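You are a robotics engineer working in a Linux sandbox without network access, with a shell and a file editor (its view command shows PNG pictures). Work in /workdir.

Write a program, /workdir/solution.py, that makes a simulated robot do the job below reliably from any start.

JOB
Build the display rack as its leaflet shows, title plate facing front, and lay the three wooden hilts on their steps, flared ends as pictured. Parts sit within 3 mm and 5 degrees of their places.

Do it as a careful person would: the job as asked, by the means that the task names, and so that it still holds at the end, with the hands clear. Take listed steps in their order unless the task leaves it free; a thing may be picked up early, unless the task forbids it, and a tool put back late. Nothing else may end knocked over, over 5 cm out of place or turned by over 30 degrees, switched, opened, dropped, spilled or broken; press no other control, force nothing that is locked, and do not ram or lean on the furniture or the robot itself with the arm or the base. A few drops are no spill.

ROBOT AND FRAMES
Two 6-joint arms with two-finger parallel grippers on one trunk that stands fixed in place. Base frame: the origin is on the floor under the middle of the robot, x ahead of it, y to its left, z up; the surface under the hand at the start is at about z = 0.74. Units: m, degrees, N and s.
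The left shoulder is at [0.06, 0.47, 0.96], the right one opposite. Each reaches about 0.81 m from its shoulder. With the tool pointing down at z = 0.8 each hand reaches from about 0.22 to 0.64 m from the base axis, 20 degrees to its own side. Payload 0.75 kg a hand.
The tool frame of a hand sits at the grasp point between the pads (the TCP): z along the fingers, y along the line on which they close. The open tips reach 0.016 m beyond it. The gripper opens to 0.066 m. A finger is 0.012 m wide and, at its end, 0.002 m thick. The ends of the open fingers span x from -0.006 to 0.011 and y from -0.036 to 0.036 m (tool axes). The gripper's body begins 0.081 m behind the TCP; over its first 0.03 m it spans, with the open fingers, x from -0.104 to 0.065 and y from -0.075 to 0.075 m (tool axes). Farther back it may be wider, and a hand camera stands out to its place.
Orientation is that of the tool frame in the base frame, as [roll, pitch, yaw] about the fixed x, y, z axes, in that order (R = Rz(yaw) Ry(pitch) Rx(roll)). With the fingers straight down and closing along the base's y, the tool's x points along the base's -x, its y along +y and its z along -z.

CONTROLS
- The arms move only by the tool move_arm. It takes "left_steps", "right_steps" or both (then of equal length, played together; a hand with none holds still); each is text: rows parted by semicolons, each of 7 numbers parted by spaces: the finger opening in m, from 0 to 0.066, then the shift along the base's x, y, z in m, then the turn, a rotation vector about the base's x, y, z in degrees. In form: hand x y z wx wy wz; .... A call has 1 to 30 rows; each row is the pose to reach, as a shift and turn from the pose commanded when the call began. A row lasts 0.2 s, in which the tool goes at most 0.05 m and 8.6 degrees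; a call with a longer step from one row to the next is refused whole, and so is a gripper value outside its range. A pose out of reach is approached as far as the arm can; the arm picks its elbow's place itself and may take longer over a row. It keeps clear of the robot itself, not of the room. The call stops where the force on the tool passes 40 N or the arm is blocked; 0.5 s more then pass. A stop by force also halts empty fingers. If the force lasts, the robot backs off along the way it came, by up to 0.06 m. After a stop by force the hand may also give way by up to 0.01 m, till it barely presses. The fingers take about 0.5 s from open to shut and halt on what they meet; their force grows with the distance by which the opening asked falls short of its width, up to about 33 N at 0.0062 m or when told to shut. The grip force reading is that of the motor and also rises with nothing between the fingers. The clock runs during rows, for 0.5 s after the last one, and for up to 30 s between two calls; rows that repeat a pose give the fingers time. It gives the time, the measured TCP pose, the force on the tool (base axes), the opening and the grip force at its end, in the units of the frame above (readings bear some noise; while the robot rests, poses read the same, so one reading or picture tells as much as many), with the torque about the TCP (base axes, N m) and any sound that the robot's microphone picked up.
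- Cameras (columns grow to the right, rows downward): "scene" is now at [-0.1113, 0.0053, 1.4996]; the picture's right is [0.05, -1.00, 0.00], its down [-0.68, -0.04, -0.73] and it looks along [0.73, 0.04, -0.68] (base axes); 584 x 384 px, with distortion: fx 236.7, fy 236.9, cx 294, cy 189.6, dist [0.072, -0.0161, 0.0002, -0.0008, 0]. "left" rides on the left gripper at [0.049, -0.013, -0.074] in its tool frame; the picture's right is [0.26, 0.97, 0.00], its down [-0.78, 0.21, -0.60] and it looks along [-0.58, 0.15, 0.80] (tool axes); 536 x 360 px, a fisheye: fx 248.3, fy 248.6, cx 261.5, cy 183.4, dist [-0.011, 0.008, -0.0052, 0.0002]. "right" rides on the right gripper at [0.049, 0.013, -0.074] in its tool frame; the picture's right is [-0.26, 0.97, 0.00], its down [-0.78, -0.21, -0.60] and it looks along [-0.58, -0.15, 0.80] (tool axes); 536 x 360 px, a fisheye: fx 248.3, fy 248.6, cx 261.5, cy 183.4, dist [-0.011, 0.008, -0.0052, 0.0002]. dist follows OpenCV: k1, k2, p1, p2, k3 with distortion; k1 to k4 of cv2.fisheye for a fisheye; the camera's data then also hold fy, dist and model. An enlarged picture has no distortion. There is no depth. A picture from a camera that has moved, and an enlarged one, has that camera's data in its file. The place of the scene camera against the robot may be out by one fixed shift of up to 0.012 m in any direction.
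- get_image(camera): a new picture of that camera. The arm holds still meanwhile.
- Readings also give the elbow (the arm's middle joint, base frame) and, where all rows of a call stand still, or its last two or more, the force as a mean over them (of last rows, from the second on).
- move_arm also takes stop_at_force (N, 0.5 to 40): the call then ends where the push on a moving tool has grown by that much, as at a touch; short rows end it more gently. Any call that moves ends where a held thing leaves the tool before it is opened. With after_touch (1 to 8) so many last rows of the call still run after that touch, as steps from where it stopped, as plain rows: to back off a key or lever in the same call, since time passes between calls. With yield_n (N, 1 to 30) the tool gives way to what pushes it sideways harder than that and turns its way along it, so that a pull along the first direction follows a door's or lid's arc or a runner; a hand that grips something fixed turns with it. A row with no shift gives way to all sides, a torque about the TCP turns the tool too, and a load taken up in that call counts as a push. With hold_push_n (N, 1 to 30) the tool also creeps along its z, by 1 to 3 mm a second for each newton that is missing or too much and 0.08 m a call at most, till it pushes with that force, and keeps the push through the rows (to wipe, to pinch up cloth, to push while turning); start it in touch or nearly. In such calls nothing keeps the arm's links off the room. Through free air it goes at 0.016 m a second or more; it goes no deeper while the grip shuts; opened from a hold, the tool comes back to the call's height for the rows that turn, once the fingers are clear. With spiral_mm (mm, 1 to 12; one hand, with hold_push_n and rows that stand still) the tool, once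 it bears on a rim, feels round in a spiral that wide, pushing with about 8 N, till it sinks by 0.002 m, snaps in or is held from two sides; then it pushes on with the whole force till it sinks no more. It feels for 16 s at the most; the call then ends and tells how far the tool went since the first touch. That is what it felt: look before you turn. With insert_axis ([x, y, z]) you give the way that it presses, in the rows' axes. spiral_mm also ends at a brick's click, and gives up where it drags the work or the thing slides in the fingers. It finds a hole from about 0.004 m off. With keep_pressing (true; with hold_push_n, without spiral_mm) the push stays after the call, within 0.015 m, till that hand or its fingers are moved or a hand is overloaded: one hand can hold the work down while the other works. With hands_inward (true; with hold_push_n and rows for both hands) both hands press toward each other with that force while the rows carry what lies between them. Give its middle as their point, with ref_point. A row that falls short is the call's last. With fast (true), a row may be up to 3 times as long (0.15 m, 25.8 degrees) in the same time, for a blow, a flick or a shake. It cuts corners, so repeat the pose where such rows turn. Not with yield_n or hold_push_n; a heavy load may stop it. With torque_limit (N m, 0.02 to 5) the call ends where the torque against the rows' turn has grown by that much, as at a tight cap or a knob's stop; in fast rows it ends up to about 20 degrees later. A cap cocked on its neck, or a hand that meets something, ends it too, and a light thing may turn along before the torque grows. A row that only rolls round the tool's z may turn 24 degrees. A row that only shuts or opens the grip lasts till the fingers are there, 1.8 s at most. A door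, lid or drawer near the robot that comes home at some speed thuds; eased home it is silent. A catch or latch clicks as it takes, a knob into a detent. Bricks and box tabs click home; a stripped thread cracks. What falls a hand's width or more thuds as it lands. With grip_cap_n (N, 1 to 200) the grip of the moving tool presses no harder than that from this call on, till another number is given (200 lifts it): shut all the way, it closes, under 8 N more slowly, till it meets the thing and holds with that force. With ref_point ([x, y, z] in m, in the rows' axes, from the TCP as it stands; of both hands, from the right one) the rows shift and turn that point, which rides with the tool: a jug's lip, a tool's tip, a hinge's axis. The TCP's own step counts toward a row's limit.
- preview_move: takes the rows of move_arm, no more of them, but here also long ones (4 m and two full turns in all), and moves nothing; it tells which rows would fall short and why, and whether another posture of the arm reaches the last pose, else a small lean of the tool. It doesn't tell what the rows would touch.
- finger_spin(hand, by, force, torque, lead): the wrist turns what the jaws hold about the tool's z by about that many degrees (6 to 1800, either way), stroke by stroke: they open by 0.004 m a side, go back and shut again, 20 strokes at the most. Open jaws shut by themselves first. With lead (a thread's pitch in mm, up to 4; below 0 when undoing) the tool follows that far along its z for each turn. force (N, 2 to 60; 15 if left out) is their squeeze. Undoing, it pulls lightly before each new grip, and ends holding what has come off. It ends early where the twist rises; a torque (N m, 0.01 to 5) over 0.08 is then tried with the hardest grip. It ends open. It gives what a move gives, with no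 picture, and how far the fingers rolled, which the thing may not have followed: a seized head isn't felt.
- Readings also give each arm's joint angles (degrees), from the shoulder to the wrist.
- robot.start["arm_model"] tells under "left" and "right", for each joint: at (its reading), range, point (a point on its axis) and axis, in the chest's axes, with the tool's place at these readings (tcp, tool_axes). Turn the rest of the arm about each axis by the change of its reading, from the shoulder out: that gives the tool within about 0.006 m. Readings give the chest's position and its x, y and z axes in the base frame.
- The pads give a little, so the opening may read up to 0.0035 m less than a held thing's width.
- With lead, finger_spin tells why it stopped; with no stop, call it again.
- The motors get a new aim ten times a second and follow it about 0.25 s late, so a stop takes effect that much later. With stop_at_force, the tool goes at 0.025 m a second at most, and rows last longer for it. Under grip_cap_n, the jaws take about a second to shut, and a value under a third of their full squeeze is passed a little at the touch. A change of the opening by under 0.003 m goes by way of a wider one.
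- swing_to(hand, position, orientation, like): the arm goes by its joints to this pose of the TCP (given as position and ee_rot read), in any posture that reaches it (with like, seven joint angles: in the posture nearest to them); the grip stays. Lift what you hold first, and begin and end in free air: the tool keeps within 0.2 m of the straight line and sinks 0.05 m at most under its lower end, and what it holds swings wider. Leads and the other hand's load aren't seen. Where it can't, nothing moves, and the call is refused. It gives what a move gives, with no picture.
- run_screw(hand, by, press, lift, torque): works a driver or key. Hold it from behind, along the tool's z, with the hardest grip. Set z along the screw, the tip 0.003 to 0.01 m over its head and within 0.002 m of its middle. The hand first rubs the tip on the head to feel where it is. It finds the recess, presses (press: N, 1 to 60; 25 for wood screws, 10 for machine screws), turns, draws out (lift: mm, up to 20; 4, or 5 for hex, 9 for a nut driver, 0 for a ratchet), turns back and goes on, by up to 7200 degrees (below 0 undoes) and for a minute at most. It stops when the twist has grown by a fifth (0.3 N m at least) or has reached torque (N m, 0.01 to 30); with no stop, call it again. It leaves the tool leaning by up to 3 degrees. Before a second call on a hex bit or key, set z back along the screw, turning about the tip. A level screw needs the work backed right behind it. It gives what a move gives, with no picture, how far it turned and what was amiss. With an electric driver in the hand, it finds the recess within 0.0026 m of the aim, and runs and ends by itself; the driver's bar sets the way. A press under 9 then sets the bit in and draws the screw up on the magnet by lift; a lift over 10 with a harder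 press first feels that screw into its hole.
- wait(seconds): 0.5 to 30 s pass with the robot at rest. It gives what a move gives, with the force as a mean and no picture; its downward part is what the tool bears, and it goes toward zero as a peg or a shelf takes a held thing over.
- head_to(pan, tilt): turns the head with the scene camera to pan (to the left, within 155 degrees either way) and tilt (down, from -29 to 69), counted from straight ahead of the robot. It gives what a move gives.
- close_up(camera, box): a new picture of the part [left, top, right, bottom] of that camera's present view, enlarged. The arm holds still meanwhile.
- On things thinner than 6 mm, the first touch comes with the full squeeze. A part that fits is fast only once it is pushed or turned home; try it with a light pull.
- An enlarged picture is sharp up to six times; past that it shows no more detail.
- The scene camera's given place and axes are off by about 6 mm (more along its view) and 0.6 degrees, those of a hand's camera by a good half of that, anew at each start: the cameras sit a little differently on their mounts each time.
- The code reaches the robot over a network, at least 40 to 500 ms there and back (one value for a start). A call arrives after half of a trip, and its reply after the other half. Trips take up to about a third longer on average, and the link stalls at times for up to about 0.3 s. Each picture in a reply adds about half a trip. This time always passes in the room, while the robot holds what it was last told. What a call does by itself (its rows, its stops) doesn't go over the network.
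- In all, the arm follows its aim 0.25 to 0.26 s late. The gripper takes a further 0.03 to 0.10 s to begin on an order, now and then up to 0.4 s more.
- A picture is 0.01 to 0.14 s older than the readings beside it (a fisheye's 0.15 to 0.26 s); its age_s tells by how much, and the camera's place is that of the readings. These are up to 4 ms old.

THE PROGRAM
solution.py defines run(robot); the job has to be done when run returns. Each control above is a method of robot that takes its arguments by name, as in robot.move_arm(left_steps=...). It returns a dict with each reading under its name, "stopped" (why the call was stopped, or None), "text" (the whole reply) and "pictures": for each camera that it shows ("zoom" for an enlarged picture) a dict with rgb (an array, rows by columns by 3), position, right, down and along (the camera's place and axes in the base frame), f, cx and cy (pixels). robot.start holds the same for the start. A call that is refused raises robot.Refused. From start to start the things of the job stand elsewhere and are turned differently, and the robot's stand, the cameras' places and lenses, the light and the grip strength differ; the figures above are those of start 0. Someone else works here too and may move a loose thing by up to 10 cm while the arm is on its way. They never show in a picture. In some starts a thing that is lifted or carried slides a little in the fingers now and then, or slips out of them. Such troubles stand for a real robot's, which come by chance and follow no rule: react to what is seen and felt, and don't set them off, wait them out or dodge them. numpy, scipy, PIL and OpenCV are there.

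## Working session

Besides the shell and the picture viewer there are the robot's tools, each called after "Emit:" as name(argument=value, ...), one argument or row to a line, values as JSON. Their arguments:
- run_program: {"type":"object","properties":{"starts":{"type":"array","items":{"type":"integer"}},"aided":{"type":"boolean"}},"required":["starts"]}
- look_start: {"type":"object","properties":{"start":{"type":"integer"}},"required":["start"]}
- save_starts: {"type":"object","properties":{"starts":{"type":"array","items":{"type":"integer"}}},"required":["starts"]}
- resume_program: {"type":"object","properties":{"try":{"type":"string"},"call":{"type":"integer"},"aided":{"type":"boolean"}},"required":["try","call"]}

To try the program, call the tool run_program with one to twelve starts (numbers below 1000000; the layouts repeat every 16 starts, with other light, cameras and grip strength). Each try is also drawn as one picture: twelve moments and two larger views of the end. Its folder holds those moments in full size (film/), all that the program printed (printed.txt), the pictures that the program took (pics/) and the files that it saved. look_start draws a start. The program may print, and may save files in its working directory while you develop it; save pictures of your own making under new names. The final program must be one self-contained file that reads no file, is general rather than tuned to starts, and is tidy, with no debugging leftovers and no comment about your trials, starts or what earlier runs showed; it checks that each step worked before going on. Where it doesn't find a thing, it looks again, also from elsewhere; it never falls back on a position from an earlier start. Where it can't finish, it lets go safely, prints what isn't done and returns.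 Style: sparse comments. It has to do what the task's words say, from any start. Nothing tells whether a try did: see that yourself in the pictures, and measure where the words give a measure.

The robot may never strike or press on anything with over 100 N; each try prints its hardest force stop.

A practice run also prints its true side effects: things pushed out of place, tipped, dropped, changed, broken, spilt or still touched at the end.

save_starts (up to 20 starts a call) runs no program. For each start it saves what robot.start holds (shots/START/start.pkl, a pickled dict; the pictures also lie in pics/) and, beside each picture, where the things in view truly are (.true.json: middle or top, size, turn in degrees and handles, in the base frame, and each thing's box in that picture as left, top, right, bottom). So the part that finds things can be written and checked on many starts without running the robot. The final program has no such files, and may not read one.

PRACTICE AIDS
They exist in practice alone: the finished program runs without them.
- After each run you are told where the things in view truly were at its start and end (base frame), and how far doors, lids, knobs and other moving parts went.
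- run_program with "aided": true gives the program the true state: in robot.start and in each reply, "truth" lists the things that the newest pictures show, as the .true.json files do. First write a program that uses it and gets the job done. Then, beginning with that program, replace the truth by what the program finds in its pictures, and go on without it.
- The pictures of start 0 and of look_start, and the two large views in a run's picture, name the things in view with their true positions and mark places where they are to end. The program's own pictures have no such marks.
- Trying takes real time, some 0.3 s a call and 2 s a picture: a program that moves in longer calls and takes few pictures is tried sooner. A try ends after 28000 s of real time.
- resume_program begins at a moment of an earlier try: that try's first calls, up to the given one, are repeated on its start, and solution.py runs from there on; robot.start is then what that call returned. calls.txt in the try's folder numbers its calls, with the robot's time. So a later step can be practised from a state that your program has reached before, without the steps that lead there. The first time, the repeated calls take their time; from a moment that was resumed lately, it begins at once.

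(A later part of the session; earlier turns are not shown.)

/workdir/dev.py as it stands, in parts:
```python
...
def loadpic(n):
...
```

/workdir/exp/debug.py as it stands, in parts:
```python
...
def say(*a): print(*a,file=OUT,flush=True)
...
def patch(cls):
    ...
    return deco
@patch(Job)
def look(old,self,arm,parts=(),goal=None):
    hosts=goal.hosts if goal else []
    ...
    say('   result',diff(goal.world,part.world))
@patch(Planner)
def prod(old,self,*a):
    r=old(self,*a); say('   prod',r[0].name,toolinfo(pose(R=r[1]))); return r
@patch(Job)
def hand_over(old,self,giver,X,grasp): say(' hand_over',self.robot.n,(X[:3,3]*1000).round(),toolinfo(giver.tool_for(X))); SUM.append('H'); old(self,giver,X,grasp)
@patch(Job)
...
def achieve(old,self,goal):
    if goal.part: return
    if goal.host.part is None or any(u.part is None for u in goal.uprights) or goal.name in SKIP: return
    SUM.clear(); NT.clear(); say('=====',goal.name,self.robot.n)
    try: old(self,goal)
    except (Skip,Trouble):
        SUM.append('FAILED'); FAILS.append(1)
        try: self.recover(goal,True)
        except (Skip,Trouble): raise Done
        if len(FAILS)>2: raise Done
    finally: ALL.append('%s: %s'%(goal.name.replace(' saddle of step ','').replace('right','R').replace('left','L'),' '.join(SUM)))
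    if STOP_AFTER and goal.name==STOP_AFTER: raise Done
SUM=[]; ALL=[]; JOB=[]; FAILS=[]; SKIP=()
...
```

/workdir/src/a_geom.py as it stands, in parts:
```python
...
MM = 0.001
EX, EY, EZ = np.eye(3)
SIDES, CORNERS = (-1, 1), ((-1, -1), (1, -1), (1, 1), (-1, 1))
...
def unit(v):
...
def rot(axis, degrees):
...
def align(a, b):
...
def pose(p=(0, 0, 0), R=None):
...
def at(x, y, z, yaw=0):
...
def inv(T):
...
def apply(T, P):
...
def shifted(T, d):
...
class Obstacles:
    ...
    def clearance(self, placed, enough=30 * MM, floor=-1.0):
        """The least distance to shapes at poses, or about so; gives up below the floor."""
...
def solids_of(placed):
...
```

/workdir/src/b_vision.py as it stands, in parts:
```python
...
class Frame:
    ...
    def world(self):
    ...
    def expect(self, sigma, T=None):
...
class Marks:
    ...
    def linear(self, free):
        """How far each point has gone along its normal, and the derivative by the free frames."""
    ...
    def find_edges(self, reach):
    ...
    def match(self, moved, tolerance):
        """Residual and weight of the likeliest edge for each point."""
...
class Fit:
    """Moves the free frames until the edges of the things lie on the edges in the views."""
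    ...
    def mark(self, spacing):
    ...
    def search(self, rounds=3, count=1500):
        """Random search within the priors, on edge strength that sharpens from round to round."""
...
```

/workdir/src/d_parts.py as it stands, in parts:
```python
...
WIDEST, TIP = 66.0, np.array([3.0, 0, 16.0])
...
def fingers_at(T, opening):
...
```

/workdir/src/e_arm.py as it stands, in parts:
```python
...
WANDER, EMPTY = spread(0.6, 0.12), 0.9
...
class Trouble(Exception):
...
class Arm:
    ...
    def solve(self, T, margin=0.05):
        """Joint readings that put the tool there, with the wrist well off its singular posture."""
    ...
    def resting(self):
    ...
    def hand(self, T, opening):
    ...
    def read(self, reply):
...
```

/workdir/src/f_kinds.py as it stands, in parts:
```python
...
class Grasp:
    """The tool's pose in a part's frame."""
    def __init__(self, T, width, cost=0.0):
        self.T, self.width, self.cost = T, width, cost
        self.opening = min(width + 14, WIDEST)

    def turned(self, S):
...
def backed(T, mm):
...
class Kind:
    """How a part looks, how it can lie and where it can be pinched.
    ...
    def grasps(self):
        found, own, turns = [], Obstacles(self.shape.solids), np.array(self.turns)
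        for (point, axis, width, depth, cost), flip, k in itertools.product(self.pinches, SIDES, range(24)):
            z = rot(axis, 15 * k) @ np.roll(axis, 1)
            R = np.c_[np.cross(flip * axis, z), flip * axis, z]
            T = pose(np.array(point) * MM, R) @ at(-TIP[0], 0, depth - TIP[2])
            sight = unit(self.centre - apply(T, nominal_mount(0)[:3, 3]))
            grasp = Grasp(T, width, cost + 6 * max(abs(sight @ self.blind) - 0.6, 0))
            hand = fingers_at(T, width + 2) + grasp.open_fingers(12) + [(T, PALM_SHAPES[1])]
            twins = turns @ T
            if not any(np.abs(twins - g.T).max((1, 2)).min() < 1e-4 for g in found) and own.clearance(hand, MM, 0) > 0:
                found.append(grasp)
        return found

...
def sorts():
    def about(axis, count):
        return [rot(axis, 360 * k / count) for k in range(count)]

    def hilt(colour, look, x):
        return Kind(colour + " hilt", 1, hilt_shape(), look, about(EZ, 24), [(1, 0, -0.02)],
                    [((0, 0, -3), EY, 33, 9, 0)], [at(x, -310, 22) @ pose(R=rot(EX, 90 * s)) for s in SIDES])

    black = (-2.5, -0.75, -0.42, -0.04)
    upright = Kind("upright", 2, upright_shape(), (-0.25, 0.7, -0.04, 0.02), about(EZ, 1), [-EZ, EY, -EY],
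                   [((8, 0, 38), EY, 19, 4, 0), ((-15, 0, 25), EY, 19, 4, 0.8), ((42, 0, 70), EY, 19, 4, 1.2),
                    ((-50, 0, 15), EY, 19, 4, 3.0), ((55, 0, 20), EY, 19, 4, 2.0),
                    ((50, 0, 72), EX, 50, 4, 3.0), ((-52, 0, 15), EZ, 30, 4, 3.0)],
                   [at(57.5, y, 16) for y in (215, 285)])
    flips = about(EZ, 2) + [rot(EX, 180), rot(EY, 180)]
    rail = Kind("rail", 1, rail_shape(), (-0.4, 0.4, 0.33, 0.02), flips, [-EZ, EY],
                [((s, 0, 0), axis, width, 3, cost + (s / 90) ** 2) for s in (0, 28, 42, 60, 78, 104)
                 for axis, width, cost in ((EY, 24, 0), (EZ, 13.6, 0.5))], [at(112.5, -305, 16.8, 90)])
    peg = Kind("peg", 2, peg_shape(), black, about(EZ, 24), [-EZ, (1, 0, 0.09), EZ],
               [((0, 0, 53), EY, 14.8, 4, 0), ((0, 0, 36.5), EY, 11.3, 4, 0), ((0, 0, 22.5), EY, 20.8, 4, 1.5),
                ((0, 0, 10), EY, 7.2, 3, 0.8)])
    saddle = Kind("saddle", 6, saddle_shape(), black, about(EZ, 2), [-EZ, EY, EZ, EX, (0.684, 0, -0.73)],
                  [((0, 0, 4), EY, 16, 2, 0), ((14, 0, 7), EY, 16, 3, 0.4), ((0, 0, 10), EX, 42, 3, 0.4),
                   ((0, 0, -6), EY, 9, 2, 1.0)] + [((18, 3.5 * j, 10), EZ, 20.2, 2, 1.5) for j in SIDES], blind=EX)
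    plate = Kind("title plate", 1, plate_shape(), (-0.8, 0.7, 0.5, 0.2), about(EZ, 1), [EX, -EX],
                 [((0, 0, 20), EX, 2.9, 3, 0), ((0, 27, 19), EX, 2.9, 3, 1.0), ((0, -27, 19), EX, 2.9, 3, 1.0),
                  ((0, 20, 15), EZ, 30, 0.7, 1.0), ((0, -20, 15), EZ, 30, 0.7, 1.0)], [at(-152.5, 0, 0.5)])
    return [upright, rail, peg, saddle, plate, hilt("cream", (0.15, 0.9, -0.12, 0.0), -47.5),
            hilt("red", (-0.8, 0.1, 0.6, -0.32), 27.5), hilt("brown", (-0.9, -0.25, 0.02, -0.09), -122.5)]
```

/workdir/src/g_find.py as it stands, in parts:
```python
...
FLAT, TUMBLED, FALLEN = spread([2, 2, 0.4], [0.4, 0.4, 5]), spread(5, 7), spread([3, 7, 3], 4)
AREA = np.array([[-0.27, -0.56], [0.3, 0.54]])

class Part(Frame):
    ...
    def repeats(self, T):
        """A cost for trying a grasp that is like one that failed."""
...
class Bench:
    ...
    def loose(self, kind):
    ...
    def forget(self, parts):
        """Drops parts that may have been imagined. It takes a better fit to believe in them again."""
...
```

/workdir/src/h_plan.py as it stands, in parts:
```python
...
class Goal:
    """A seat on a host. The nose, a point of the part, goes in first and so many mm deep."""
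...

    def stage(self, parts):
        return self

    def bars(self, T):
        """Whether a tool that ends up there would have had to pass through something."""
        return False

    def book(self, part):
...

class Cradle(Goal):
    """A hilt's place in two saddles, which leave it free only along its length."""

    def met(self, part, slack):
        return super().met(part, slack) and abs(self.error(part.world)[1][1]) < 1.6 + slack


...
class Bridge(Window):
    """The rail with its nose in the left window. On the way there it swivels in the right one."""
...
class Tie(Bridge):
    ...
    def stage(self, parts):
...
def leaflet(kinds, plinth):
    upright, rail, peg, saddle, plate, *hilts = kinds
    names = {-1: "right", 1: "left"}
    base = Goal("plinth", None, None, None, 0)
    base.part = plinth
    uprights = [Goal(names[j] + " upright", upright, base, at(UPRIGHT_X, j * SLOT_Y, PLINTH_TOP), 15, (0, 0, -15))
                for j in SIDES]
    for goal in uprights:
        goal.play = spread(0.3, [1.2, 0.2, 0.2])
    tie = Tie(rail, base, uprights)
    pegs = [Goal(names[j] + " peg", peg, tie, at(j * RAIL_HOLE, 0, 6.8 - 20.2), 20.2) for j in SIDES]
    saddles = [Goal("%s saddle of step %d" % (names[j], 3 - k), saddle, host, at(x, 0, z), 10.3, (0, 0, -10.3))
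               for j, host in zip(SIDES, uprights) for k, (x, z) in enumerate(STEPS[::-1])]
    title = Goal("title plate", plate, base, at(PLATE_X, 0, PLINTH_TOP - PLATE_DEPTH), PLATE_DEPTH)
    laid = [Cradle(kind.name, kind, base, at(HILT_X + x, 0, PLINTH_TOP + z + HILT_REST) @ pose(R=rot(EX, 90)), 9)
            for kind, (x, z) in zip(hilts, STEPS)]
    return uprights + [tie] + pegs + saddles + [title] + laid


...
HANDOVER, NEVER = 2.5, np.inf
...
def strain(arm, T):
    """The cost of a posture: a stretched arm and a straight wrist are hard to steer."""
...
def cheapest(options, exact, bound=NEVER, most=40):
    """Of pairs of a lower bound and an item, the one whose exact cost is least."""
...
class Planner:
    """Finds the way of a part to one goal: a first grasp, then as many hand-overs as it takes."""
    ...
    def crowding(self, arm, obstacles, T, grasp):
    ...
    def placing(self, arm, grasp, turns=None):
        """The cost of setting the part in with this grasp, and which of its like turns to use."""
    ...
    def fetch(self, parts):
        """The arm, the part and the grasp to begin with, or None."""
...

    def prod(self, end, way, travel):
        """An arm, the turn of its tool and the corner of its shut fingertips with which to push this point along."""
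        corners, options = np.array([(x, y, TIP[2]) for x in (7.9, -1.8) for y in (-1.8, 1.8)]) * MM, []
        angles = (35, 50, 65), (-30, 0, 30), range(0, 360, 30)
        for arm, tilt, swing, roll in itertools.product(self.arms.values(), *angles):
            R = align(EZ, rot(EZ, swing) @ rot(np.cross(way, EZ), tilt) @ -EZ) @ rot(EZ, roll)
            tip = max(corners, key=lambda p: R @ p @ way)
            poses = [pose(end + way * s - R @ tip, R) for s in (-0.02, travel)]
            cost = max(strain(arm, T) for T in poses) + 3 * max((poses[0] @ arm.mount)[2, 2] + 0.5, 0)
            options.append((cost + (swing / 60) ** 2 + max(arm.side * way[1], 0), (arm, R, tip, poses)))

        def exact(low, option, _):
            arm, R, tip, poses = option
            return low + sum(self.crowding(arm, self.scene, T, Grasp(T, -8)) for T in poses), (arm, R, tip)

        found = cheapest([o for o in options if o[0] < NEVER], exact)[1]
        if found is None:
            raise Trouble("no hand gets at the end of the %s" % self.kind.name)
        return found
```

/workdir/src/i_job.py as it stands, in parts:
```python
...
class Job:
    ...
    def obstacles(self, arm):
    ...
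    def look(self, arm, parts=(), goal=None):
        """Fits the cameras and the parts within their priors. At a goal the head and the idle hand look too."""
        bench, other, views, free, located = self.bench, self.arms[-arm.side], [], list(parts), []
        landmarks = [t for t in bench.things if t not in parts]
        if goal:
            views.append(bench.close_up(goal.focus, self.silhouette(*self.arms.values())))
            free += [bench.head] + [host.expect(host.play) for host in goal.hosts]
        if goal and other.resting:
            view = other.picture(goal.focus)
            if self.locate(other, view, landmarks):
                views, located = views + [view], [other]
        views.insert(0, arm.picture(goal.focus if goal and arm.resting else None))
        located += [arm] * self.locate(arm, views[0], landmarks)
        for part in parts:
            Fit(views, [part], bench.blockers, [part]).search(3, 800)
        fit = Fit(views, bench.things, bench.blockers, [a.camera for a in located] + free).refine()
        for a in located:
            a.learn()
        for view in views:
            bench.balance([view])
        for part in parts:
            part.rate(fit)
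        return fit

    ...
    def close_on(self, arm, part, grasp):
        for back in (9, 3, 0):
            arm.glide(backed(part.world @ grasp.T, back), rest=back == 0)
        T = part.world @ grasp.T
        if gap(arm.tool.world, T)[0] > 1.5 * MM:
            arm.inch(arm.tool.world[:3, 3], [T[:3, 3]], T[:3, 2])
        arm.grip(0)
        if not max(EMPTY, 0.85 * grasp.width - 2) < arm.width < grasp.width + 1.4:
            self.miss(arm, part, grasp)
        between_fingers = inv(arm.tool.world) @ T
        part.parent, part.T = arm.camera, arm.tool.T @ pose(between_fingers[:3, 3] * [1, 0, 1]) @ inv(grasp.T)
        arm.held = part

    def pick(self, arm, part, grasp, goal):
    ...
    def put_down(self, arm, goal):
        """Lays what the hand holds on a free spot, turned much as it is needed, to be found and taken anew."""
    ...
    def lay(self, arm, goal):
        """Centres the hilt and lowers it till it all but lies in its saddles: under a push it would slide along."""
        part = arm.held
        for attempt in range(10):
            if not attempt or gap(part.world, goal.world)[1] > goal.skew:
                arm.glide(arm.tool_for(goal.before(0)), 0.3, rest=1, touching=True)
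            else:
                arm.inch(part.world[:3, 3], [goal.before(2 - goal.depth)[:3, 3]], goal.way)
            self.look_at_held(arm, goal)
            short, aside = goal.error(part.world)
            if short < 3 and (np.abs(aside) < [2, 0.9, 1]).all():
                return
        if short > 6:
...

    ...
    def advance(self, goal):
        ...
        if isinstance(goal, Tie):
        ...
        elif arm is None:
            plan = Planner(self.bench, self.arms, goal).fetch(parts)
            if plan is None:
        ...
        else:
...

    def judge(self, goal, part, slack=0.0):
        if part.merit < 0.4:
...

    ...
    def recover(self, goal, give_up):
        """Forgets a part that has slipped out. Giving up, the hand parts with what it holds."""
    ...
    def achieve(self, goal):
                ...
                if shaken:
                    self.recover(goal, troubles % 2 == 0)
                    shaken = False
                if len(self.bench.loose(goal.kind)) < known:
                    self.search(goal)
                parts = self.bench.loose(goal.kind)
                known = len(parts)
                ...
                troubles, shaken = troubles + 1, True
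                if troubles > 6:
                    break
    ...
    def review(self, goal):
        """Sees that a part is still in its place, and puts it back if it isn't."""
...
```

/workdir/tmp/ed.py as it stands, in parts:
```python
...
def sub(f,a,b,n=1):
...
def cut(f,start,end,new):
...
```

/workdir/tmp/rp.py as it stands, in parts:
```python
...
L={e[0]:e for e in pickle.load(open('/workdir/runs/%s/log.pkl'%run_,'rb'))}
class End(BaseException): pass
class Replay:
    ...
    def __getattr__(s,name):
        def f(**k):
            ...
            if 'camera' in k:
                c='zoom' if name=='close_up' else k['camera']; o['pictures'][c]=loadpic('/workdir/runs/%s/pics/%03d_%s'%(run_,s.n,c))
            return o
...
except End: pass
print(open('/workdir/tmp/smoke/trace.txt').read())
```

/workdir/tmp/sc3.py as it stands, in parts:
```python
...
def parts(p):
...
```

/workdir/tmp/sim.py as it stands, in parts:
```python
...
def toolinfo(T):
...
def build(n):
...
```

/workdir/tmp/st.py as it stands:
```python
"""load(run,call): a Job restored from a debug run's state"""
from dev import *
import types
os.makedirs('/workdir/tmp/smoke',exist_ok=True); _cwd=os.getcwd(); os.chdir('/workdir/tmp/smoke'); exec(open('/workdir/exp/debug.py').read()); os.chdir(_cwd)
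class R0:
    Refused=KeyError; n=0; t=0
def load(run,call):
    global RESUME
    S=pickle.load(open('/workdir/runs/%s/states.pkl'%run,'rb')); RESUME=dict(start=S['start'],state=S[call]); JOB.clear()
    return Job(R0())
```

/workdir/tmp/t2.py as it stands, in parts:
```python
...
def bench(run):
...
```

```bash
cd /workdir && ./py - <<'EOF'
s=open('/workdir/tmp/rp.py').read()
s=s.replace("class End","PIC=dict(zip([n for n in sorted(L) if 'camera' in L[n][2]],sorted((f[:-4] for f in glob.glob('/workdir/runs/%s/pics/*.png'%run_) if '/000_' not in f),key=lambda f:int(f.split('/')[-1].split('_')[0]))))\nclass End")
s=s.replace("loadpic('/workdir/runs/%s/pics/%03d_%s'%(run_,s.n,c))","loadpic(PIC[s.n])")
open('/workdir/tmp/rp.py','w').write(s)
EOF
time ./py tmp/rp.py 028_start49 311 348 | sed -E 's/cam \[[^]]*\]//; s/ +/ /g' | cut -c1-230
```

```text
===== left peg 311
-- state 311 left peg t=0
 set_in 311 left peg left tilt 45 az -90 camz -1.0 [26. 42. 79. 53. 50. 87.]
 look 316 l q0.68/519 0.83/801 0.76/1211 | peg m0.75 0.76/30 0.79/63 0.69/61 [ 0.1 -0.4 0.2 -0.9 -0.2 -0.1] | host 0.81/314 [60.3 1.5 64.8] roll -0.2 | host 0.79/503 [ 13.7 -70. 19.3] roll -0.2 | host 0.82/560 [13.1 70.6 19.4] rol
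 look 321 l q0.75/551 0.82/799 0.77/1164 | peg m0.67 0.67/29 0.77/62 0.43/25 [ 0.2 -0.3 0.1 -0.5 -0.1 -0.1] | host 0.81/302 [60.2 1.5 64.8] roll -0.2 | host 0.80/482 [ 13.6 -70. 19.2] roll -0.3 | host 0.82/666 [13. 70.6 19.4] roll
 inch 322 h 4.5->4.9 aim [0.4 0.7 0. ] plan [ 0. -0. 0.] err [1.3 0.2 0. ] rot [-0.3 -0.3 0.3] F [1. 1. 3.]
 inch 323 h 2.0->1.4 aim [0.1 0.2 0. ] plan [ 0. -0. 0.] err [-0.9 0.2 0. ] rot [-0.2 -0.1 0.2] F [ 1. -0. 2.]
 PUSH 324 h -4.5->-0.1 aim [0. 0. 0.] plan [-0. -0.1 0. ] err [-0.1 -1.2 0. ] rot [-0.6 -0.3 0.3] F [-2. 2. 6.]
 STIR 325 h -0.6 err [ 1. -1.5 0. ] F [ 4. -1. 7.]
 look 330 l q0.74/550 0.83/755 0.77/1186 | peg m0.61 0.64/30 0.72/61 0.37/28 [ 0.5 0.2 0.1 0.8 -1.6 0. ] | host 0.80/304 [60.5 0.8 64.8] roll -0.2 | host 0.81/439 [ 13.5 -69.9 19.2] roll -0.2 | host 0.82/664 [13.1 70.6 19.4] roll 
 shifted in hand m0.61 [ 0.5 0.2 0.1 0.8 -1.6 0. ]
 inch 331 h 4.5->4.2 aim [0.4 0.7 0. ] plan [-0. -0. 0.] err [1.5 0.3 0. ] rot [1.2 0.8 0.2] F [-8. 4. 2.]
 inch 332 h 2.0->2.1 aim [0.1 0.2 0. ] plan [ 0.1 -0.1 0. ] err [2.4 0.1 0. ] rot [1.3 0.9 0.1] F [-8. 4. 2.]
 PUSH 333 h -4.5->0.0 aim [0. 0. 0.] plan [-0. -0. 0.] err [ 2.6 -1.1 0. ] rot [1. 0.5 0.3] F [-1. 1. 4.]
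 STIR 334 h -4.8 err [0.9 0.5 0. ] F [-7. 4. 1.]
 look 339 l q0.74/585 0.82/661 0.80/1125 | peg m0.53 0.38/32 0.74/38 0.36/15 [-0.1 0.2 -0.5 0.3 0. 0. ] | host 0.79/260 [60.6 -3.3 65. ] roll -0.2 | host 0.81/453 [ 13.5 -69.9 19.1] roll -0.2 | host 0.85/674 [12.9 70. 19.7] roll 2
 home 339 True [ 0.41 -0.06 0.77 -0.06 1.29 0.62] w 11.8
 look 345 l q0.72/603 0.82/785 0.78/1165 | peg m0.65 0.52/43 0.92/43 0.87/16 [ 2.3 0.6 -1. -0.8 0.2 0. ] | host 0.76/281 [60.5 -4.5 64.8] roll -0.3 | host 0.80/505 [ 13.5 -69.9 19.2] roll -0.2 | host 0.82/682 [12.9 70.2 19.4] roll
 result [ 0.41 3.31 0.1 -0.19 0.6 0.5 ] merit 0.65
-- state 345 left peg t=617
 look 348 l q0.70/229 | peg m0.79 0.79/52 [-2.9 0.1 0.5 -0.3 4.1 0. ]

real	0m29.918s
user	0m29.484s
sys	0m0.329s
```

```bash
cd /workdir && cat > tmp/r2.py <<'EOF'
src=open('/workdir/tmp/rp.py').read()
hook='''
_look=Job.look
def look2(self,arm,parts=(),goal=None):
    fit=_look(self,arm,parts,goal)
    if goal and goal.kind.name=='peg':
        rail=goal.host.part; T=rail.T; out=[]
        for y in np.arange(-7,4.1,1):
            rail.T=shifted(T,EY*(y*MM-T[1,3])); f=Fit(fit.views,[rail],self.bench.blockers,[rail]); f.mark(5.0); tot=0; n=0
            for m in f.marks:
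                m.find_edges(6); J=m.linear([rail])[1]; m.match(np.zeros(len(m)),0.9); k=np.abs(J[:,0])*MM>0.5*m.scale*MM
                tot+=(m.support*m.weight)[k].sum(); n+=m.weight[k].sum()
            out.append(tot)
        rail.expect(rail.play,T); Fit(fit.views,[rail],self.bench.blockers,[rail]).search(3,800); s=rail.T[1,3]*1000
        rail.T=T; print(self.robot.n,'est %.1f search %.1f'%(T[1,3]*1000,s),np.round(out,0),'n %.0f'%n)
    return fit
Job.look=look2
'''
exec(src.replace("j=load(",hook+"j=load(").replace("print(open('/workdir/tmp/smoke/trace.txt').read())",""))
EOF
./py tmp/r2.py 028_start49 276 380
```

```text
280 est 0.5 search 0.5 [ 0.  0.  0.  0.  1.  2.  6. 14. 14.  5.  2.  5.] n 22
285 est 0.3 search 0.3 [ 1.  3.  4.  6.  3.  0.  2. 16.  8.  1.  0.  4.] n 27
293 est 1.5 search 1.1 [ 5.  3.  3.  5.  5.  6.  5.  8. 18. 14.  1.  0.] n 37
299 est 1.4 search 1.4 [ 1.  2.  4.  2.  3.  3.  3.  5. 12. 10.  4.  2.] n 26
316 est 1.5 search 1.9 [ 4.  8. 11. 17. 10.  8.  4.  6. 20. 20.  8.  2.] n 38
321 est 1.5 search 1.4 [ 6.  8. 13. 19.  9. 11.  6.  6. 18. 16.  6.  5.] n 34
330 est 0.8 search 0.6 [ 5. 12. 13. 14. 10.  6.  6. 13. 20.  8.  3.  2.] n 31
339 est -3.3 search -3.6 [11.  4.  1.  9. 14.  3.  5.  2.  1.  1.  5.  3.] n 29
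345 est -4.5 search -5.3 [18. 14. 13. 12.  5. 13. 13.  5.  7.  2.  2.  2.] n 30
362 est -5.2 search -2.2 [11.  5.  5.  4.  4. 12. 10.  3.  1.  1.  0.  0.] n 22
367 est -6.6 search -6.0 [10.  4.  4.  3.  4. 13. 12.  4.  2.  1.  0.  0.] n 22
372 est -6.6 search -6.7 [10.  8.  5.  2.  4. 11. 15.  5.  2.  0.  0.  0.] n 22
377 est -6.1 search -5.9 [ 5.  9.  7.  4.  3.  7. 16.  7.  3.  1.  1.  0.] n 22
```

```bash
cd /workdir && cp -r src tmp/src_before_j && cat > tmp/e.py <<'EOF'
from ed import *
sub('h_plan','''    def stage(self, parts):
        return self

    def bars''','''    def stage(self, parts):
        return self

    def expect_hosts(self):
        return [host.expect(host.play) for host in self.hosts]

    def bars''')
sub('h_plan','''class Cradle(Goal):''','''class Hole(Goal):
    """A peg's place in the rail. The rail slides, and its ends and holes look much alike a little farther on."""

    def expect_hosts(self):
        rail, tie = self.host.part, self.host
        short = tie.short(rail)
        rail.T = shifted(rail.T, tie.way * (short - np.clip(short, -MM, MM)))
        return super().expect_hosts()


class Cradle(Goal):''')
sub('h_plan','pegs = [Goal(names[j]','pegs = [Hole(names[j]')
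sub('i_job','[host.expect(host.play) for host in goal.hosts]','goal.expect_hosts()')
sub('h_plan','''    def prod(self, end, way, travel):''','''    def snatch(self, parts):
        """The same with a grasp that is askew. It reaches farther, and will do to turn the part or draw it nearer."""
        options = []
        for part, grasp, S in itertools.product(parts, self.kind.grasps, self.kind.turns):
            T = part.world @ S @ grasp.T
            tip = pose(apply(T, TIP * MM))
            for arm, yaw in itertools.product(self.arms.values(), (-45, -30, -15, 15, 30, 45)):
                askew = tip @ at(0, 0, 0, yaw) @ inv(tip) @ T
                if abs(T[2, 1]) < 0.3 and T[2, 2] < -0.3 and (askew @ arm.mount)[2, 2] < -0.5:
                    cost = strain(arm, askew) + (yaw / 20) ** 2 + grasp.cost + part.repeats(inv(part.world) @ askew)
                    options.append((cost, (arm, part, askew)))

        def exact(low, option, _):
            arm, part, T = option
            own = Obstacles(solids_of([(part.world, part.shape)]))
            for width in np.arange(4, WIDEST - 8, 2):
                grasp = Grasp(inv(part.world) @ T, width)
                if own.clearance(fingers_at(T, width) + fingers_at(backed(T, 12), grasp.opening), MM, 0) > 0:
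                    return low + self.crowding(arm, self.bench.obstacles([part]), T, grasp), (arm, part, grasp)
            return NEVER, None

        return cheapest(options, exact, most=200)[1]

    def prod(self, end, way, travel):''')
cut('i_job','''            plan = Planner(self.bench, self.arms, goal).fetch(parts)''','''        else:
            part = arm.held
            if not goal.engaged''','''            return self.fetch(goal, parts)
''')
sub('i_job','''    def judge(self''','''    def fetch(self, goal, parts):
        planner = Planner(self.bench, self.arms, goal)
        proper = planner.fetch(parts)
        plan = proper or planner.snatch(parts)
        if plan is None:
            self.bench.forget(parts)
            raise Trouble("no hand gets at the %s" % goal.kind.name)
        self.pick(*plan, goal)
        if not proper and plan[0].held:
            self.put_down(plan[0], goal)

    def judge(self''')
sub('i_job','''                    self.recover(goal, troubles % 2 == 0)
                    shaken = False
''','''                    self.recover(goal, troubles % 2 == 0)
                    shaken = False
                    if isinstance(goal, Hole) and troubles % 2 == 0:
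                        self.review(goal.host)
''')
sub('g_find','[[-0.27, -0.56], [0.3, 0.54]]','[[-0.27, -0.56], [0.33, 0.54]]')
EOF
cat tmp/ed.py; ./py tmp/e.py; sed -n '/def advance/,/def judge/p' src/i_job.py; sed -n 1,60p src/a_geom.py
```

```text
def path(f): return '/workdir/'+f if '/' in f or '.' in f else '/workdir/src/%s.py'%f
def sub(f,a,b,n=1):
    p=path(f); s=open(p).read()
    assert s.count(a)>=1,('missing',f,a[:60])
    assert n!=1 or s.count(a)==1,('twice',f,a[:60])
    open(p,'w').write(s.replace(a,b))
def cut(f,start,end,new):
    p=path(f); s=open(p).read(); i=s.index(start); j=s.index(end,i+1) if end else len(s)
    open(p,'w').write(s[:i]+new+s[j:])
    def advance(self, goal):
        """Does what comes next for this goal."""
        arm, parts = next((a for a in self.arms.values() if a.held), None), self.bench.loose(goal.kind)
        if isinstance(goal, Tie):
            part = parts[0]
            self.let_go(arm) if arm else self.push_home(goal, part)
        elif arm is None:
            return self.fetch(goal, parts)
        else:
            part = arm.held
            if not goal.engaged(part) and not self.ready(arm, goal):
                return
            self.park(self.arms[-arm.side])
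            self.set_in(arm, goal)
        if part.merit < 0.4:
            self.inspect(goal, part)
        self.judge(goal, part)

    def fetch(self, goal, parts):
        planner = Planner(self.bench, self.arms, goal)
        proper = planner.fetch(parts)
        plan = proper or planner.snatch(parts)
        if plan is None:
            self.bench.forget(parts)
            raise Trouble("no hand gets at the %s" % goal.kind.name)
        self.pick(*plan, goal)
        if not proper and plan[0].held:
            self.put_down(plan[0], goal)

    def judge(self, goal, part, slack=0.0):
"""Builds the display rack and lays the three hilts on it.

Every part is found by fitting the edges of its model to the pictures. The same fits, on things that stand still,
tell where the hands truly are. A planner picks the arm, the grasp and any hand-overs for each step of the leaflet.
"""
import contextlib
import copy
import functools
import itertools

import cv2
import numpy as np
from scipy.spatial import ConvexHull
from scipy.spatial.transform import Rotation

MM = 0.001
EX, EY, EZ = np.eye(3)
SIDES, CORNERS = (-1, 1), ((-1, -1), (1, -1), (1, 1), (-1, 1))


# ---------------------------------------------------------------- poses

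def unit(v):
    v = np.asarray(v, float)
    return v / np.maximum(np.linalg.norm(v, axis=-1, keepdims=True), 1e-12)


def rotv(v):
    return cv2.Rodrigues(np.asarray(v, float))[0]


def rot(axis, degrees):
    return rotv(unit(axis) * np.radians(degrees))


def logr(R):
    return Rotation.from_matrix(R).as_rotvec()


def angle(R):
    return np.degrees(np.arccos(np.clip((np.trace(R[:3, :3]) - 1) / 2, -1, 1)))


def between(a, b):
    return np.degrees(np.arccos(np.clip(unit(a) @ unit(b), -1, 1)))


def align(a, b):
    c = np.cross(a, b)
    return rot(c, between(a, b)) if np.linalg.norm(c) > 1e-9 else np.eye(3)


def pose(p=(0, 0, 0), R=None):
    T = np.eye(4)
    T[:3, 3] = p
    if R is not None:
        T[:3, :3] = R
    return T
```

```bash
cd /workdir && cat > tmp/e.py <<'EOF'
from ed import *
sub('i_job','if troubles > 6:','if troubles > 6 or goal.host.part is None:')
EOF
./py tmp/e.py; cat > tmp/r1.py <<'EOF'
exec(open('/workdir/tmp/st.py').read())
import time
j=load('028_start55',621); b=j.bench; g=[g for g in j.goals if g.part is None][0]; p=b.loose(g.kind)[0]
def show(tag,g,p):
    P=Planner(b,j.arms,g); t=time.time(); r=P.fetch([p]); t1=time.time()-t; s='fetch' 
    if r is None: r=P.snatch([p]); s='snatch'
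    if r is None: print(tag,'NONE'); return
    arm,_,gr=r; T=p.world@gr.T
    print(tag,s,arm.name,toolinfo(T),'w',gr.width,np.degrees(arm.solve(T,0)).round(),'room %.1f'%(b.obstacles([p]).clearance(arm.hand(T,gr.opening-4))*1000),'t %.1f %.1f'%(t1,time.time()-t-t1),flush=True)
show('orig',g,p)
rng=np.random.default_rng(1); sh=apply(j.arms[1].base,j.arms[1].chain.shoulder); b.parts.remove(p)
for gg in (g,j.goals[4]):
  for k in range(10):
    kind=gg.kind; d=unit(kind.downs[k%2]); x=rng.uniform(0.25,0.31); y=rng.uniform(0.2,0.4)
    T=shifted(kind.resting(rot(EZ,rng.uniform(0,360))@align(d,-EZ)),[x,y,0]); p=Part(kind,T,FLAT); b.parts.append(p)
    show('%s down%d dist %.3f'%(kind.name,k%2,np.linalg.norm(p.centre-sh)),gg,p); b.parts.remove(p)
EOF
./py tmp/r1.py
```

```text
orig snatch left tilt 45 az  -35 camz -1.0 w 50.0 [ 13.  64.  51.  35.  28. 127.] room 5.7 t 1.0 0.7
saddle down0 dist 0.711 fetch left tilt 45 az  -38 camz -0.2 w 42 [  3.  62.  53.  45.  36. -71.] room 4.0 t 13.2 0.0
saddle down1 dist 0.769 fetch left tilt 45 az  -28 camz -1.0 w 20.2 [ 18.  67.  45.  17.  26. 152.] room 5.8 t 0.4 0.0
saddle down0 dist 0.754 snatch left tilt 45 az    3 camz -1.0 w 20.0 [  25.   68.   41.  -36.   35. -134.] room 4.9 t 0.1 0.3
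saddle down1 dist 0.693 fetch left tilt 30 az   14 camz -1.0 w 20.2 [  21.   59.   55.  -25.   45. -136.] room 7.4 t 0.8 0.0
saddle down0 dist 0.707 fetch left tilt 45 az   19 camz -0.2 w 42 [ 21.  62.  53. -49.  39.  67.] room 14.7 t 18.0 0.0
saddle down1 dist 0.754 fetch left tilt 45 az  -35 camz -1.0 w 20.2 [ 20.  63.  52.  28.  24. 138.] room 5.8 t 0.5 0.0
saddle down0 dist 0.730 fetch left tilt 45 az    0 camz -0.2 w 42 [ 27.  64.  48. -39.  33.  48.] room 14.2 t 18.7 0.0
saddle down1 dist 0.721 fetch left tilt 30 az   -7 camz -1.0 w 20.2 [  20.   61.   49.  -11.   42. -166.] room 7.4 t 0.9 0.0
saddle down0 dist 0.746 fetch left tilt 45 az   15 camz -1.0 w 16 [  21.   68.   41.  -42.   40. -123.] room 10.7 t 0.2 0.0
saddle down1 dist 0.743 fetch left tilt 45 az  -11 camz -0.2 w 20.2 [ 26.  61.  56. -31.  22.  35.] room 6.6 t 0.8 0.0
peg down0 dist 0.754 fetch left tilt 75 az  -16 camz 0.4 w 11.3 [  26.   66.   61. -157.   25.  156.] room 3.4 t 8.4 0.0
peg down1 dist 0.742 fetch left tilt 40 az  -30 camz -1.0 w 7.2 [ 11.  63.  51.  23.  31. 140.] room 6.3 t 17.7 0.0
peg down0 dist 0.700 fetch left tilt 75 az    0 camz 0.4 w 11.3 [  25.   59.   78. -140.   39.  148.] room 3.4 t 8.8 0.0
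peg down1 dist 0.700 fetch left tilt 29 az  -25 camz -1.0 w 7.2 [ 13.  58.  56.   9.  40. 124.] room 4.5 t 18.0 0.0
peg down0 dist 0.748 fetch left tilt 75 az  -13 camz 0.4 w 11.3 [  24.   65.   64. -156.   27.  156.] room 3.4 t 8.9 0.0
peg down1 dist 0.732 fetch left tilt 45 az    6 camz -0.6 w 7.2 [ 21.  63.  52. -43.  30. 136.] room 1.8 t 13.0 0.0
peg down0 dist 0.692 fetch left tilt 75 az    6 camz 0.4 w 11.3 [  20.   58.   80. -139.   41.  148.] room 3.4 t 9.2 0.0
peg down1 dist 0.767 fetch left tilt 49 az  -17 camz -0.8 w 7.2 [ 21.  67.  47. -11.  18. 119.] room 1.1 t 13.0 0.0
peg down0 dist 0.739 fetch left tilt 75 az  -37 camz 0.4 w 11.3 [  19.   64.   65.  141.   31. -155.] room 3.4 t 8.6 0.0
peg down1 dist 0.735 fetch left tilt 35 az  -10 camz -0.3 w 14.8 [11. 62. 50. -2. 34. -3.] room 1.8 t 11.6 0.0
```

```bash
cd /workdir && ./py tmp/rp.py 028_start49 276 348 | sed -E 's/cam \[[^]]*\]//; s/ +/ /g' | grep -E 'host|result|====|diverged' | cut -c1-150
```

```text
diverged at 348 move_arm None get_image
===== right peg 276
 look 280 r q0.79/140 0.81/673 0.72/903 | peg m0.81 0.88/78 0.73/54 0.79/64 [ 0.1 -0. 0.2 -0.2 -0.2 -0. ] | host 0.76/252 [60.2 0.5 65.4] roll -0.5 | 
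 look 285 r q0.72/273 0.83/614 0.71/814 | peg m0.71 0.76/77 0.65/53 0.68/31 [-0.1 0. -0. 0. 0.1 -0. ] | host 0.73/297 [60.4 0.3 65.3] roll -0.2 | host
 look 293 r q0.65/266 0.84/531 0.71/741 | peg m0.61 0.65/45 0.50/28 0.66/20 [-0.1 0.1 0.1 0.4 0.7 -0. ] | host 0.72/311 [60.3 1.5 65.1] roll -0.2 | ho
 look 299 r q0.67/263 0.82/672 0.68/762 | peg m0.72 0.63/56 0.73/52 0.95/16 [-0.3 -0.3 -0.5 0.6 -0.3 -0. ] | host 0.73/302 [60.3 1.4 65. ] roll -0.2 |
 result [ 0.14 0.1 0.04 -0.16 0.56 -0.34] merit 0.72
===== left peg 299
 look 316 l q0.68/519 0.83/801 0.76/1211 | peg m0.75 0.76/30 0.79/63 0.69/61 [ 0.1 -0.4 0.2 -0.9 -0.2 -0.1] | host 0.81/314 [60.3 1.5 64.8] roll -0.2 
 look 321 l q0.75/551 0.82/799 0.77/1164 | peg m0.67 0.67/29 0.77/62 0.43/25 [ 0.2 -0.3 0.1 -0.5 -0.1 -0.1] | host 0.81/302 [60.2 1.5 64.8] roll -0.2 
 look 330 l q0.74/550 0.83/755 0.77/1186 | peg m0.61 0.64/30 0.72/61 0.37/28 [ 0.5 0.2 0.1 0.9 -1.6 0. ] | host 0.80/304 [60.5 0.8 64.8] roll -0.2 | h
 look 339 l q0.74/585 0.82/661 0.80/1125 | peg m0.53 0.37/32 0.74/38 0.36/15 [-0.1 0.1 -0.5 0.3 0. 0. ] | host 0.79/260 [60.6 -3.3 65. ] roll -0.2 | h
 look 345 l q0.72/612 0.82/795 0.78/1164 | peg m0.74 0.58/51 0.92/52 0.87/16 [ 2.2 0.7 -1. -0.7 0.4 0. ] | host 0.77/284 [60.5 -1.4 64.8] roll -0.2 | 
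 result [ 0.18 0.04 -0. -0.43 0.63 0.6 ] merit 0.74
===== right saddle of step 3 345
```

```bash
cd /workdir && cat > tmp/e.py <<'EOF'
from ed import *
sub('f_kinds','''        self.opening = min(width + 14, WIDEST)
''','''        self.least, self.opening = max(EMPTY, 0.85 * width - 2), min(width + 14, WIDEST)
''')
sub('i_job','max(EMPTY, 0.85 * grasp.width - 2) < arm.width','grasp.least < arm.width')
sub('h_plan','options.append((cost, (arm, part, askew)))','options.append((cost, (arm, part, askew, grasp)))')
cut('h_plan','''            arm, part, T = option
''','''        return cheapest(options, exact, most=200)''','''            arm, part, T, proper = option
            own = Obstacles(solids_of([(part.world, part.shape)]))
            for more in np.arange(2, min(24, 58 - proper.width), 2):
                grasp = Grasp(inv(part.world) @ T, proper.width + more)
                if own.clearance(fingers_at(T, grasp.width) + fingers_at(backed(T, 12), grasp.opening), MM, 0) > 0:
                    grasp.least = proper.least
                    cost = low + more / 4 + self.crowding(arm, self.bench.obstacles([part]), T, grasp)
                    return cost, (arm, part, grasp)
            return NEVER, None

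''')
sub('tmp/r1.py','for gg in (g,j.goals[4]):\n  for k in range(10):','for gg in (g,):\n  for k in range(14):')
sub('tmp/r1.py','rng.uniform(0.25,0.31); y=rng.uniform(0.2,0.4)','rng.uniform(0.29,0.31); y=rng.uniform(0.2,0.3)')
sub('exp/debug.py','if len(FAILS)>2: raise Done','raise Done')
sub('exp/debug.py','''@patch(Job)
def hand_over''','''@patch(Planner)
def snatch(old,self,*a):
    r=old(self,*a); SUM.append('SNATCH'); say(' snatch',r and (r[0].name,r[2].width,toolinfo(r[1].world@r[2].T))); return r
@patch(Job)
def hand_over''')
EOF
./py tmp/e.py; ./py tmp/r1.py
```

```text
orig snatch left tilt 45 az   -5 camz -1.0 w 50 [  22.   67.   45.  -29.   27. -146.] room 0.9 t 1.1 0.5
saddle down0 dist 0.751 fetch left tilt 60 az  -38 camz 0.1 w 42 [ 11.  67.  50.  78.  25. -97.] room 14.6 t 16.2 0.0
saddle down1 dist 0.781 NONE
saddle down0 dist 0.774 NONE
saddle down1 dist 0.750 snatch left tilt 45 az  -31 camz -1.0 w 46 [ 16.  69.  42.  23.  28. 143.] room 1.6 t 0.1 0.3
saddle down0 dist 0.752 snatch left tilt 45 az  -11 camz -1.0 w 48 [  21.   67.   43.  -16.   27. -164.] room 9.2 t 0.1 0.4
saddle down1 dist 0.779 fetch left tilt 60 az  -35 camz 0.1 w 20.2 [ 20.  68.  52.  83.  15. -96.] room 6.3 t 0.5 0.0
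saddle down0 dist 0.768 NONE
saddle down1 dist 0.763 fetch left tilt 60 az   -7 camz 0.1 w 20.2 [ 25.  64.  59. -99.  17. 103.] room 6.3 t 0.5 0.0
saddle down0 dist 0.766 snatch left tilt 45 az  -15 camz -1.0 w 24 [  20.   68.   42.   -9.   27. -174.] room 9.0 t 0.0 0.3
saddle down1 dist 0.774 snatch left tilt 45 az  -26 camz -1.0 w 22.2 [ 22.  68.  42.   5.  26. 167.] room 1.0 t 0.1 0.3
saddle down0 dist 0.779 NONE
saddle down1 dist 0.768 fetch left tilt 45 az  -30 camz -1.0 w 20.2 [ 16.  68.  43.  21.  28. 146.] room 5.8 t 0.6 0.0
saddle down0 dist 0.755 fetch left tilt 45 az  -15 camz -1.0 w 16 [  22.   64.   50.  -15.   23. -166.] room 1.9 t 0.1 0.0
saddle down1 dist 0.754 snatch left tilt 45 az  -38 camz -1.0 w 24.2 [ 14.  67.  45.  34.  32. 126.] room 5.8 t 0.1 0.5
```

```bash
cd /workdir && sed -n 80,130p tmp/sim.py; cat > tmp/e.py <<'EOF'
from ed import *
sub('f_kinds','z = rot(axis, 15 * k) @ np.roll(axis, 1)','z = rot(axis, 15 * k) @ align(np.round(axis), axis) @ np.roll(np.round(axis), 1)')
sub('f_kinds','''                [((s, 0, 0), axis, width, 3, cost + (s / 90) ** 2) for s in (0, 28, 42, 60, 78, 104)
                 for axis, width, cost in ((EY, 24, 0), (EZ, 13.6, 0.5))], [at(112.5, -305, 16.8, 90)])''','''                [((s, 0, 0), axis, width, depth, cost + (s / 90) ** 2) for s in (0, 28, 42, 60, 78, 104)
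                 for axis, width, depth, cost in across], [at(112.5, -305, 16.8, 90)])''')
sub('f_kinds','''    rail = Kind(''','''    across = [(EY, 24, 3, 0), (EZ, 13.6, 3, 0.5)] + [(rot(EX, 15 * s) @ EY, 25.2, 0.5, 12) for s in SIDES]
    rail = Kind(''')
EOF
./py tmp/e.py; time ./py tmp/sim.py 9 2>&1 | cut -c1-330
```

```text
    r=Fake(n); r.Refused=KeyError; r=Wrap(r) if os.environ.get('SMOKE') else r; j=Job(r); tr=truth(n); U=min([t['centre'] for t in tr if t['name']=='stepped upright'],key=lambda c:c[1]); O=np.array([U[0]-0.0575,U[1]-0.215,0.752])
    K={k.name:k for k in j.bench.kinds}
    def add(name,R,c): k=K[name]; j.bench.parts.append(Part(k,pose(c-R@k.centre,R),FLAT))
    for t in tr:
        c=np.array(t['centre'])-O; n=t['name']; R=rot(EZ,t['yaw']+90)
        if n=='stepped upright': add('upright',np.eye(3),c)
        if n=='hilt saddle': add('saddle',R@rot(EX if t['tilt']>80 else EY,t['tilt']),c)
        if n=='locking peg': add('peg',R,c)
        if n=='oak tie rail': add('rail',rot(EZ,t['yaw']),c)
        if 'wooden hilt' in n: add(n.replace('wooden ',''),rot(EZ,t['yaw'])@rot(EY,90),c)
    for k in j.bench.kinds:
        if j.bench.missing(k) and k.homes: j.bench.parts.append(Part(k,k.homes[0],FLAT))
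    for a in j.arms.values(): a.follow([a.rest])
    for a in j.arms.values(): a.base=pose(-O); a.place(a.q); a.overlook(np.array([10,-40*a.side,80])*MM); a.follow([a.rest])
    p=r.start['pictures']['scene']; j.bench.head=Frame(pose(-O)@camera_pose(p)); j.bench.whole=View(p,j.bench.head)
    return j
if __name__=='__main__':
  for n in map(int,sys.argv[1:]):
    j=build(n); print('== layout',n)
    for g in j.goals:
        LINE=[]; t=time.time(); t0=j.robot.t
        try: j.achieve(g)
        except Trouble as e: print('FAILED',e,LINE); break
        if g.name==os.environ.get('STOP'): j.goals[:]=j.goals[:j.goals.index(g)+1]
        print('%-16s %4.1fs %3.0f'%(g.name.replace(' of step','')[:16],time.time()-t,j.robot.t-t0),' '.join(LINE),flush=True)
    LINE=[]; [j.review(g) for g in j.goals if isinstance(g,Cradle) and g.part]; print('review',LINE)
    print('sim',j.robot.t,'calls',j.robot.calls,'looks',j.robot.looks)
== layout 9
right upright     7.6s  79 L[tilt 45 az    0 camz -0.2 w19 p[43  0 69]] R[tilt 18 az   50 camz -0.9 w19 p[-49   0  14]] -> tilt 45 az   -0 camz -1.0 bend 1.15 wrist 0.61 room 8.8
left upright      2.6s  43 L[tilt 60 az    0 camz 0.1 w19 p[-14   0  24]] -> tilt 60 az   -0 camz 0.1 bend 0.66 wrist 0.78 room 14.3
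rail: no hand gets at the rail
Traceback (most recent call last):
  File "/workdir/tmp/sim.py", line 101, in <module>
    try: j.achieve(g)
         ~~~~~~~~~^^^
  File "i_job.py", line 543, in achieve
  File "h_plan.py", line 155, in stage
IndexError: list index out of range
real	0m19.714s
user	0m19.318s
sys	0m0.124s
```

```bash
cd /workdir && cat > tmp/r3.py <<'EOF'
exec(open('/workdir/tmp/sim.py').read().split("if __name__")[0])
j=build(9); LINE=[]
for g in j.goals[:2]: j.achieve(g)
b=j.bench; g=j.goals[2]; p=b.loose(g.kind)[0]; g=g.stage([p]); arm=j.arms[-1]; P=Planner(b,j.arms,g); around=b.obstacles([p]); own=Obstacles(solids_of([(p.world,p.shape)]))
print(len(g.kind.grasps)); rows=[]
for gr in g.kind.grasps:
  for S in g.kind.turns:
    T=p.world@S@gr.T; tip=pose(apply(T,TIP*MM))
    for yaw in (-45,-30,-15,0,15,30,45):
        A=tip@at(0,0,0,yaw)@inv(tip)@T
        if abs(T[2,1])<0.3 and T[2,2]<-0.3 and (A@arm.mount)[2,2]<-0.5:
            s=strain(arm,A)
            if s<NEVER:
                w=next((w for w in range(24,64,2) if own.clearance(fingers_at(A,w),MM,0)>0),None)
                rows.append((s+gr.cost,round(s,1),yaw,gr.width,toolinfo(A),(tip[:3,3]*1000).round(),w,round(around.clearance(arm.hand(A,40),0.02,-0.02)*1000,1)))
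print(len(rows))
for r in sorted(rows,key=lambda r:r[0])[:14]: print(r[1:])
print('placing')
rows=[]
for gr in g.kind.grasps:
    c,S=P.placing(arm,gr)
    if c<NEVER: T=g.world@S@gr.T; rows.append((c,gr.width,toolinfo(T),(apply(T,TIP*MM)*1000).round(),np.degrees(arm.solve(T,0)).round()))
for r in sorted(rows,key=lambda r:r[0])[:10]: print(r)
g=Bridge(g.kind,g.host,g.uprights); P=Planner(b,j.arms,g); print('bridge'); rows=[]
for gr in g.kind.grasps:
    c,S=P.placing(arm,gr)
    if c<NEVER: T=g.world@S@gr.T; rows.append((c,gr.width,toolinfo(T),(apply(T,TIP*MM)*1000).round(),np.degrees(arm.solve(T,0)).round()))
for r in sorted(rows,key=lambda r:r[0])[:10]: print(r)
EOF
./py tmp/r3.py | sed 's/np.float64//g; s/array//g'
```

```text
381
0
placing
((17.742747565890017), 25.2, 'tilt 31 az   65 camz -0.5', ([  60., -146.,   67.]), ([ 18.,  61.,  38.,  26.,  60., -85.]))
((17.896930873024502), 25.2, 'tilt 45 az   75 camz -0.2', ([  60., -128.,   67.]), ([ 16.,  64.,  39.,  45.,  59., -99.]))
((18.04563953164089), 25.2, 'tilt 31 az   65 camz -0.5', ([  60., -128.,   67.]), ([ 20.,  64.,  33.,  24.,  62., -82.]))
((18.142726794989848), 25.2, 'tilt 45 az   75 camz -0.2', ([  60., -146.,   67.]), ([  14.,   62.,   43.,   46.,   59., -101.]))
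((18.17437632466278), 25.2, 'tilt 45 az   75 camz -0.2', ([  60., -110.,   66.]), ([ 17.,  66.,  35.,  44.,  60., -96.]))
((18.34127933111395), 25.2, 'tilt 31 az   65 camz -0.5', ([  60., -172.,   68.]), ([ 16.,  58.,  44.,  27.,  59., -89.]))
((18.985712149171334), 25.2, 'tilt 45 az   75 camz -0.2', ([  60., -172.,   68.]), ([  11.,   60.,   46.,   47.,   60., -105.]))
((19.234450519354446), 25.2, 'tilt 45 az   75 camz -0.2', ([ 60., -96.,  66.]), ([ 18.,  68.,  31.,  43.,  60., -93.]))
((19.32893924559695), 25.2, 'tilt 20 az   42 camz -0.7', ([  60., -172.,   68.]), ([ 21.,  62.,  33.,   8.,  67., -73.]))
((20.37265857255687), 25.2, 'tilt 59 az   81 camz 0.0', ([  60., -146.,   67.]), ([  10.,   67.,   40.,   63.,   65., -113.]))
bridge
((18.502274624017563), 25.2, 'tilt 33 az   66 camz -0.4', ([  60., -124.,   65.]), ([ 20.,  64.,  34.,  27.,  61., -83.]))
((18.625001415765563), 25.2, 'tilt 33 az   66 camz -0.4', ([  60., -150.,   65.]), ([ 17.,  60.,  41.,  29.,  59., -87.]))
((18.74641294672713), 25.2, 'tilt 47 az   75 camz -0.2', ([  60., -124.,   65.]), ([  15.,   64.,   40.,   48.,   59., -100.]))
((18.897653557270562), 25.2, 'tilt 47 az   75 camz -0.2', ([  60., -106.,   65.]), ([ 17.,  66.,  36.,  47.,  59., -97.]))
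((19.35446392100715), 25.2, 'tilt 47 az   75 camz -0.2', ([  60., -150.,   65.]), ([  13.,   62.,   44.,   49.,   59., -104.]))
((20.398014092023576), 25.2, 'tilt 33 az   66 camz -0.4', ([  60., -106.,   65.]), ([ 21.,  67.,  27.,  26.,  63., -80.]))
((21.220513849661323), 25.2, 'tilt 21 az   46 camz -0.6', ([  60., -150.,   65.]), ([ 22.,  65.,  28.,   9.,  68., -72.]))
((21.855847318384217), 25.2, 'tilt 61 az   81 camz 0.1', ([  60., -150.,   65.]), ([   9.,   68.,   40.,   66.,   66., -116.]))
```

```bash
cd /workdir && ./py - <<'EOF'
import json
for n in (9,3,1):
  d=json.load(open('/workdir/shots/%d/pics/000_scene.true.json'%n)); d=d['things'] if isinstance(d,dict) else d
  for t in d:
    if n==9 or 'rail' in t['name']: print(n,t['name'],t['centre'],t['yaw'],t.get('tilt'))
EOF
rm -f tmp/a.png; ./py tmp/v.py 2 1 shots/9/pics/000_scene.png
```

```text
9 stepped upright [0.663, 0.175, 0.805] -90.0 0
9 stepped upright [0.663, 0.245, 0.805] -90.0 0
9 oak tie rail [0.79, -0.409, 0.759] -77.0 0
9 locking peg [0.468, 0.267, 0.782] 71.0 0
9 locking peg [0.492, 0.16, 0.782] -173.0 0
9 hilt saddle [0.656, 0.421, 0.748] 91.0 90
9 hilt saddle [0.585, 0.409, 0.748] -114.0 90
9 hilt saddle [0.465, 0.08, 0.767] 2.0 0
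9 hilt saddle [0.45, 0.028, 0.767] 110.0 0
9 hilt saddle [0.454, 0.143, 0.768] 9.0 3
9 hilt saddle [0.779, 0.294, 0.767] -138.0 0
9 brass title plate [0.453, -0.04, 0.767] -90.0 0
9 cream wooden hilt [0.558, -0.35, 0.774] -90.0 0
9 red wooden hilt [0.633, -0.35, 0.774] -90.0 0
9 brown wooden hilt [0.483, -0.35, 0.774] -90.0 0
9 walnut plinth [0.605, -0.04, 0.761] -90.0 0
3 oak tie rail [0.639, -0.389, 0.759] 86.0 0
1 oak tie rail [0.615, -0.359, 0.759] -44.0 0
```

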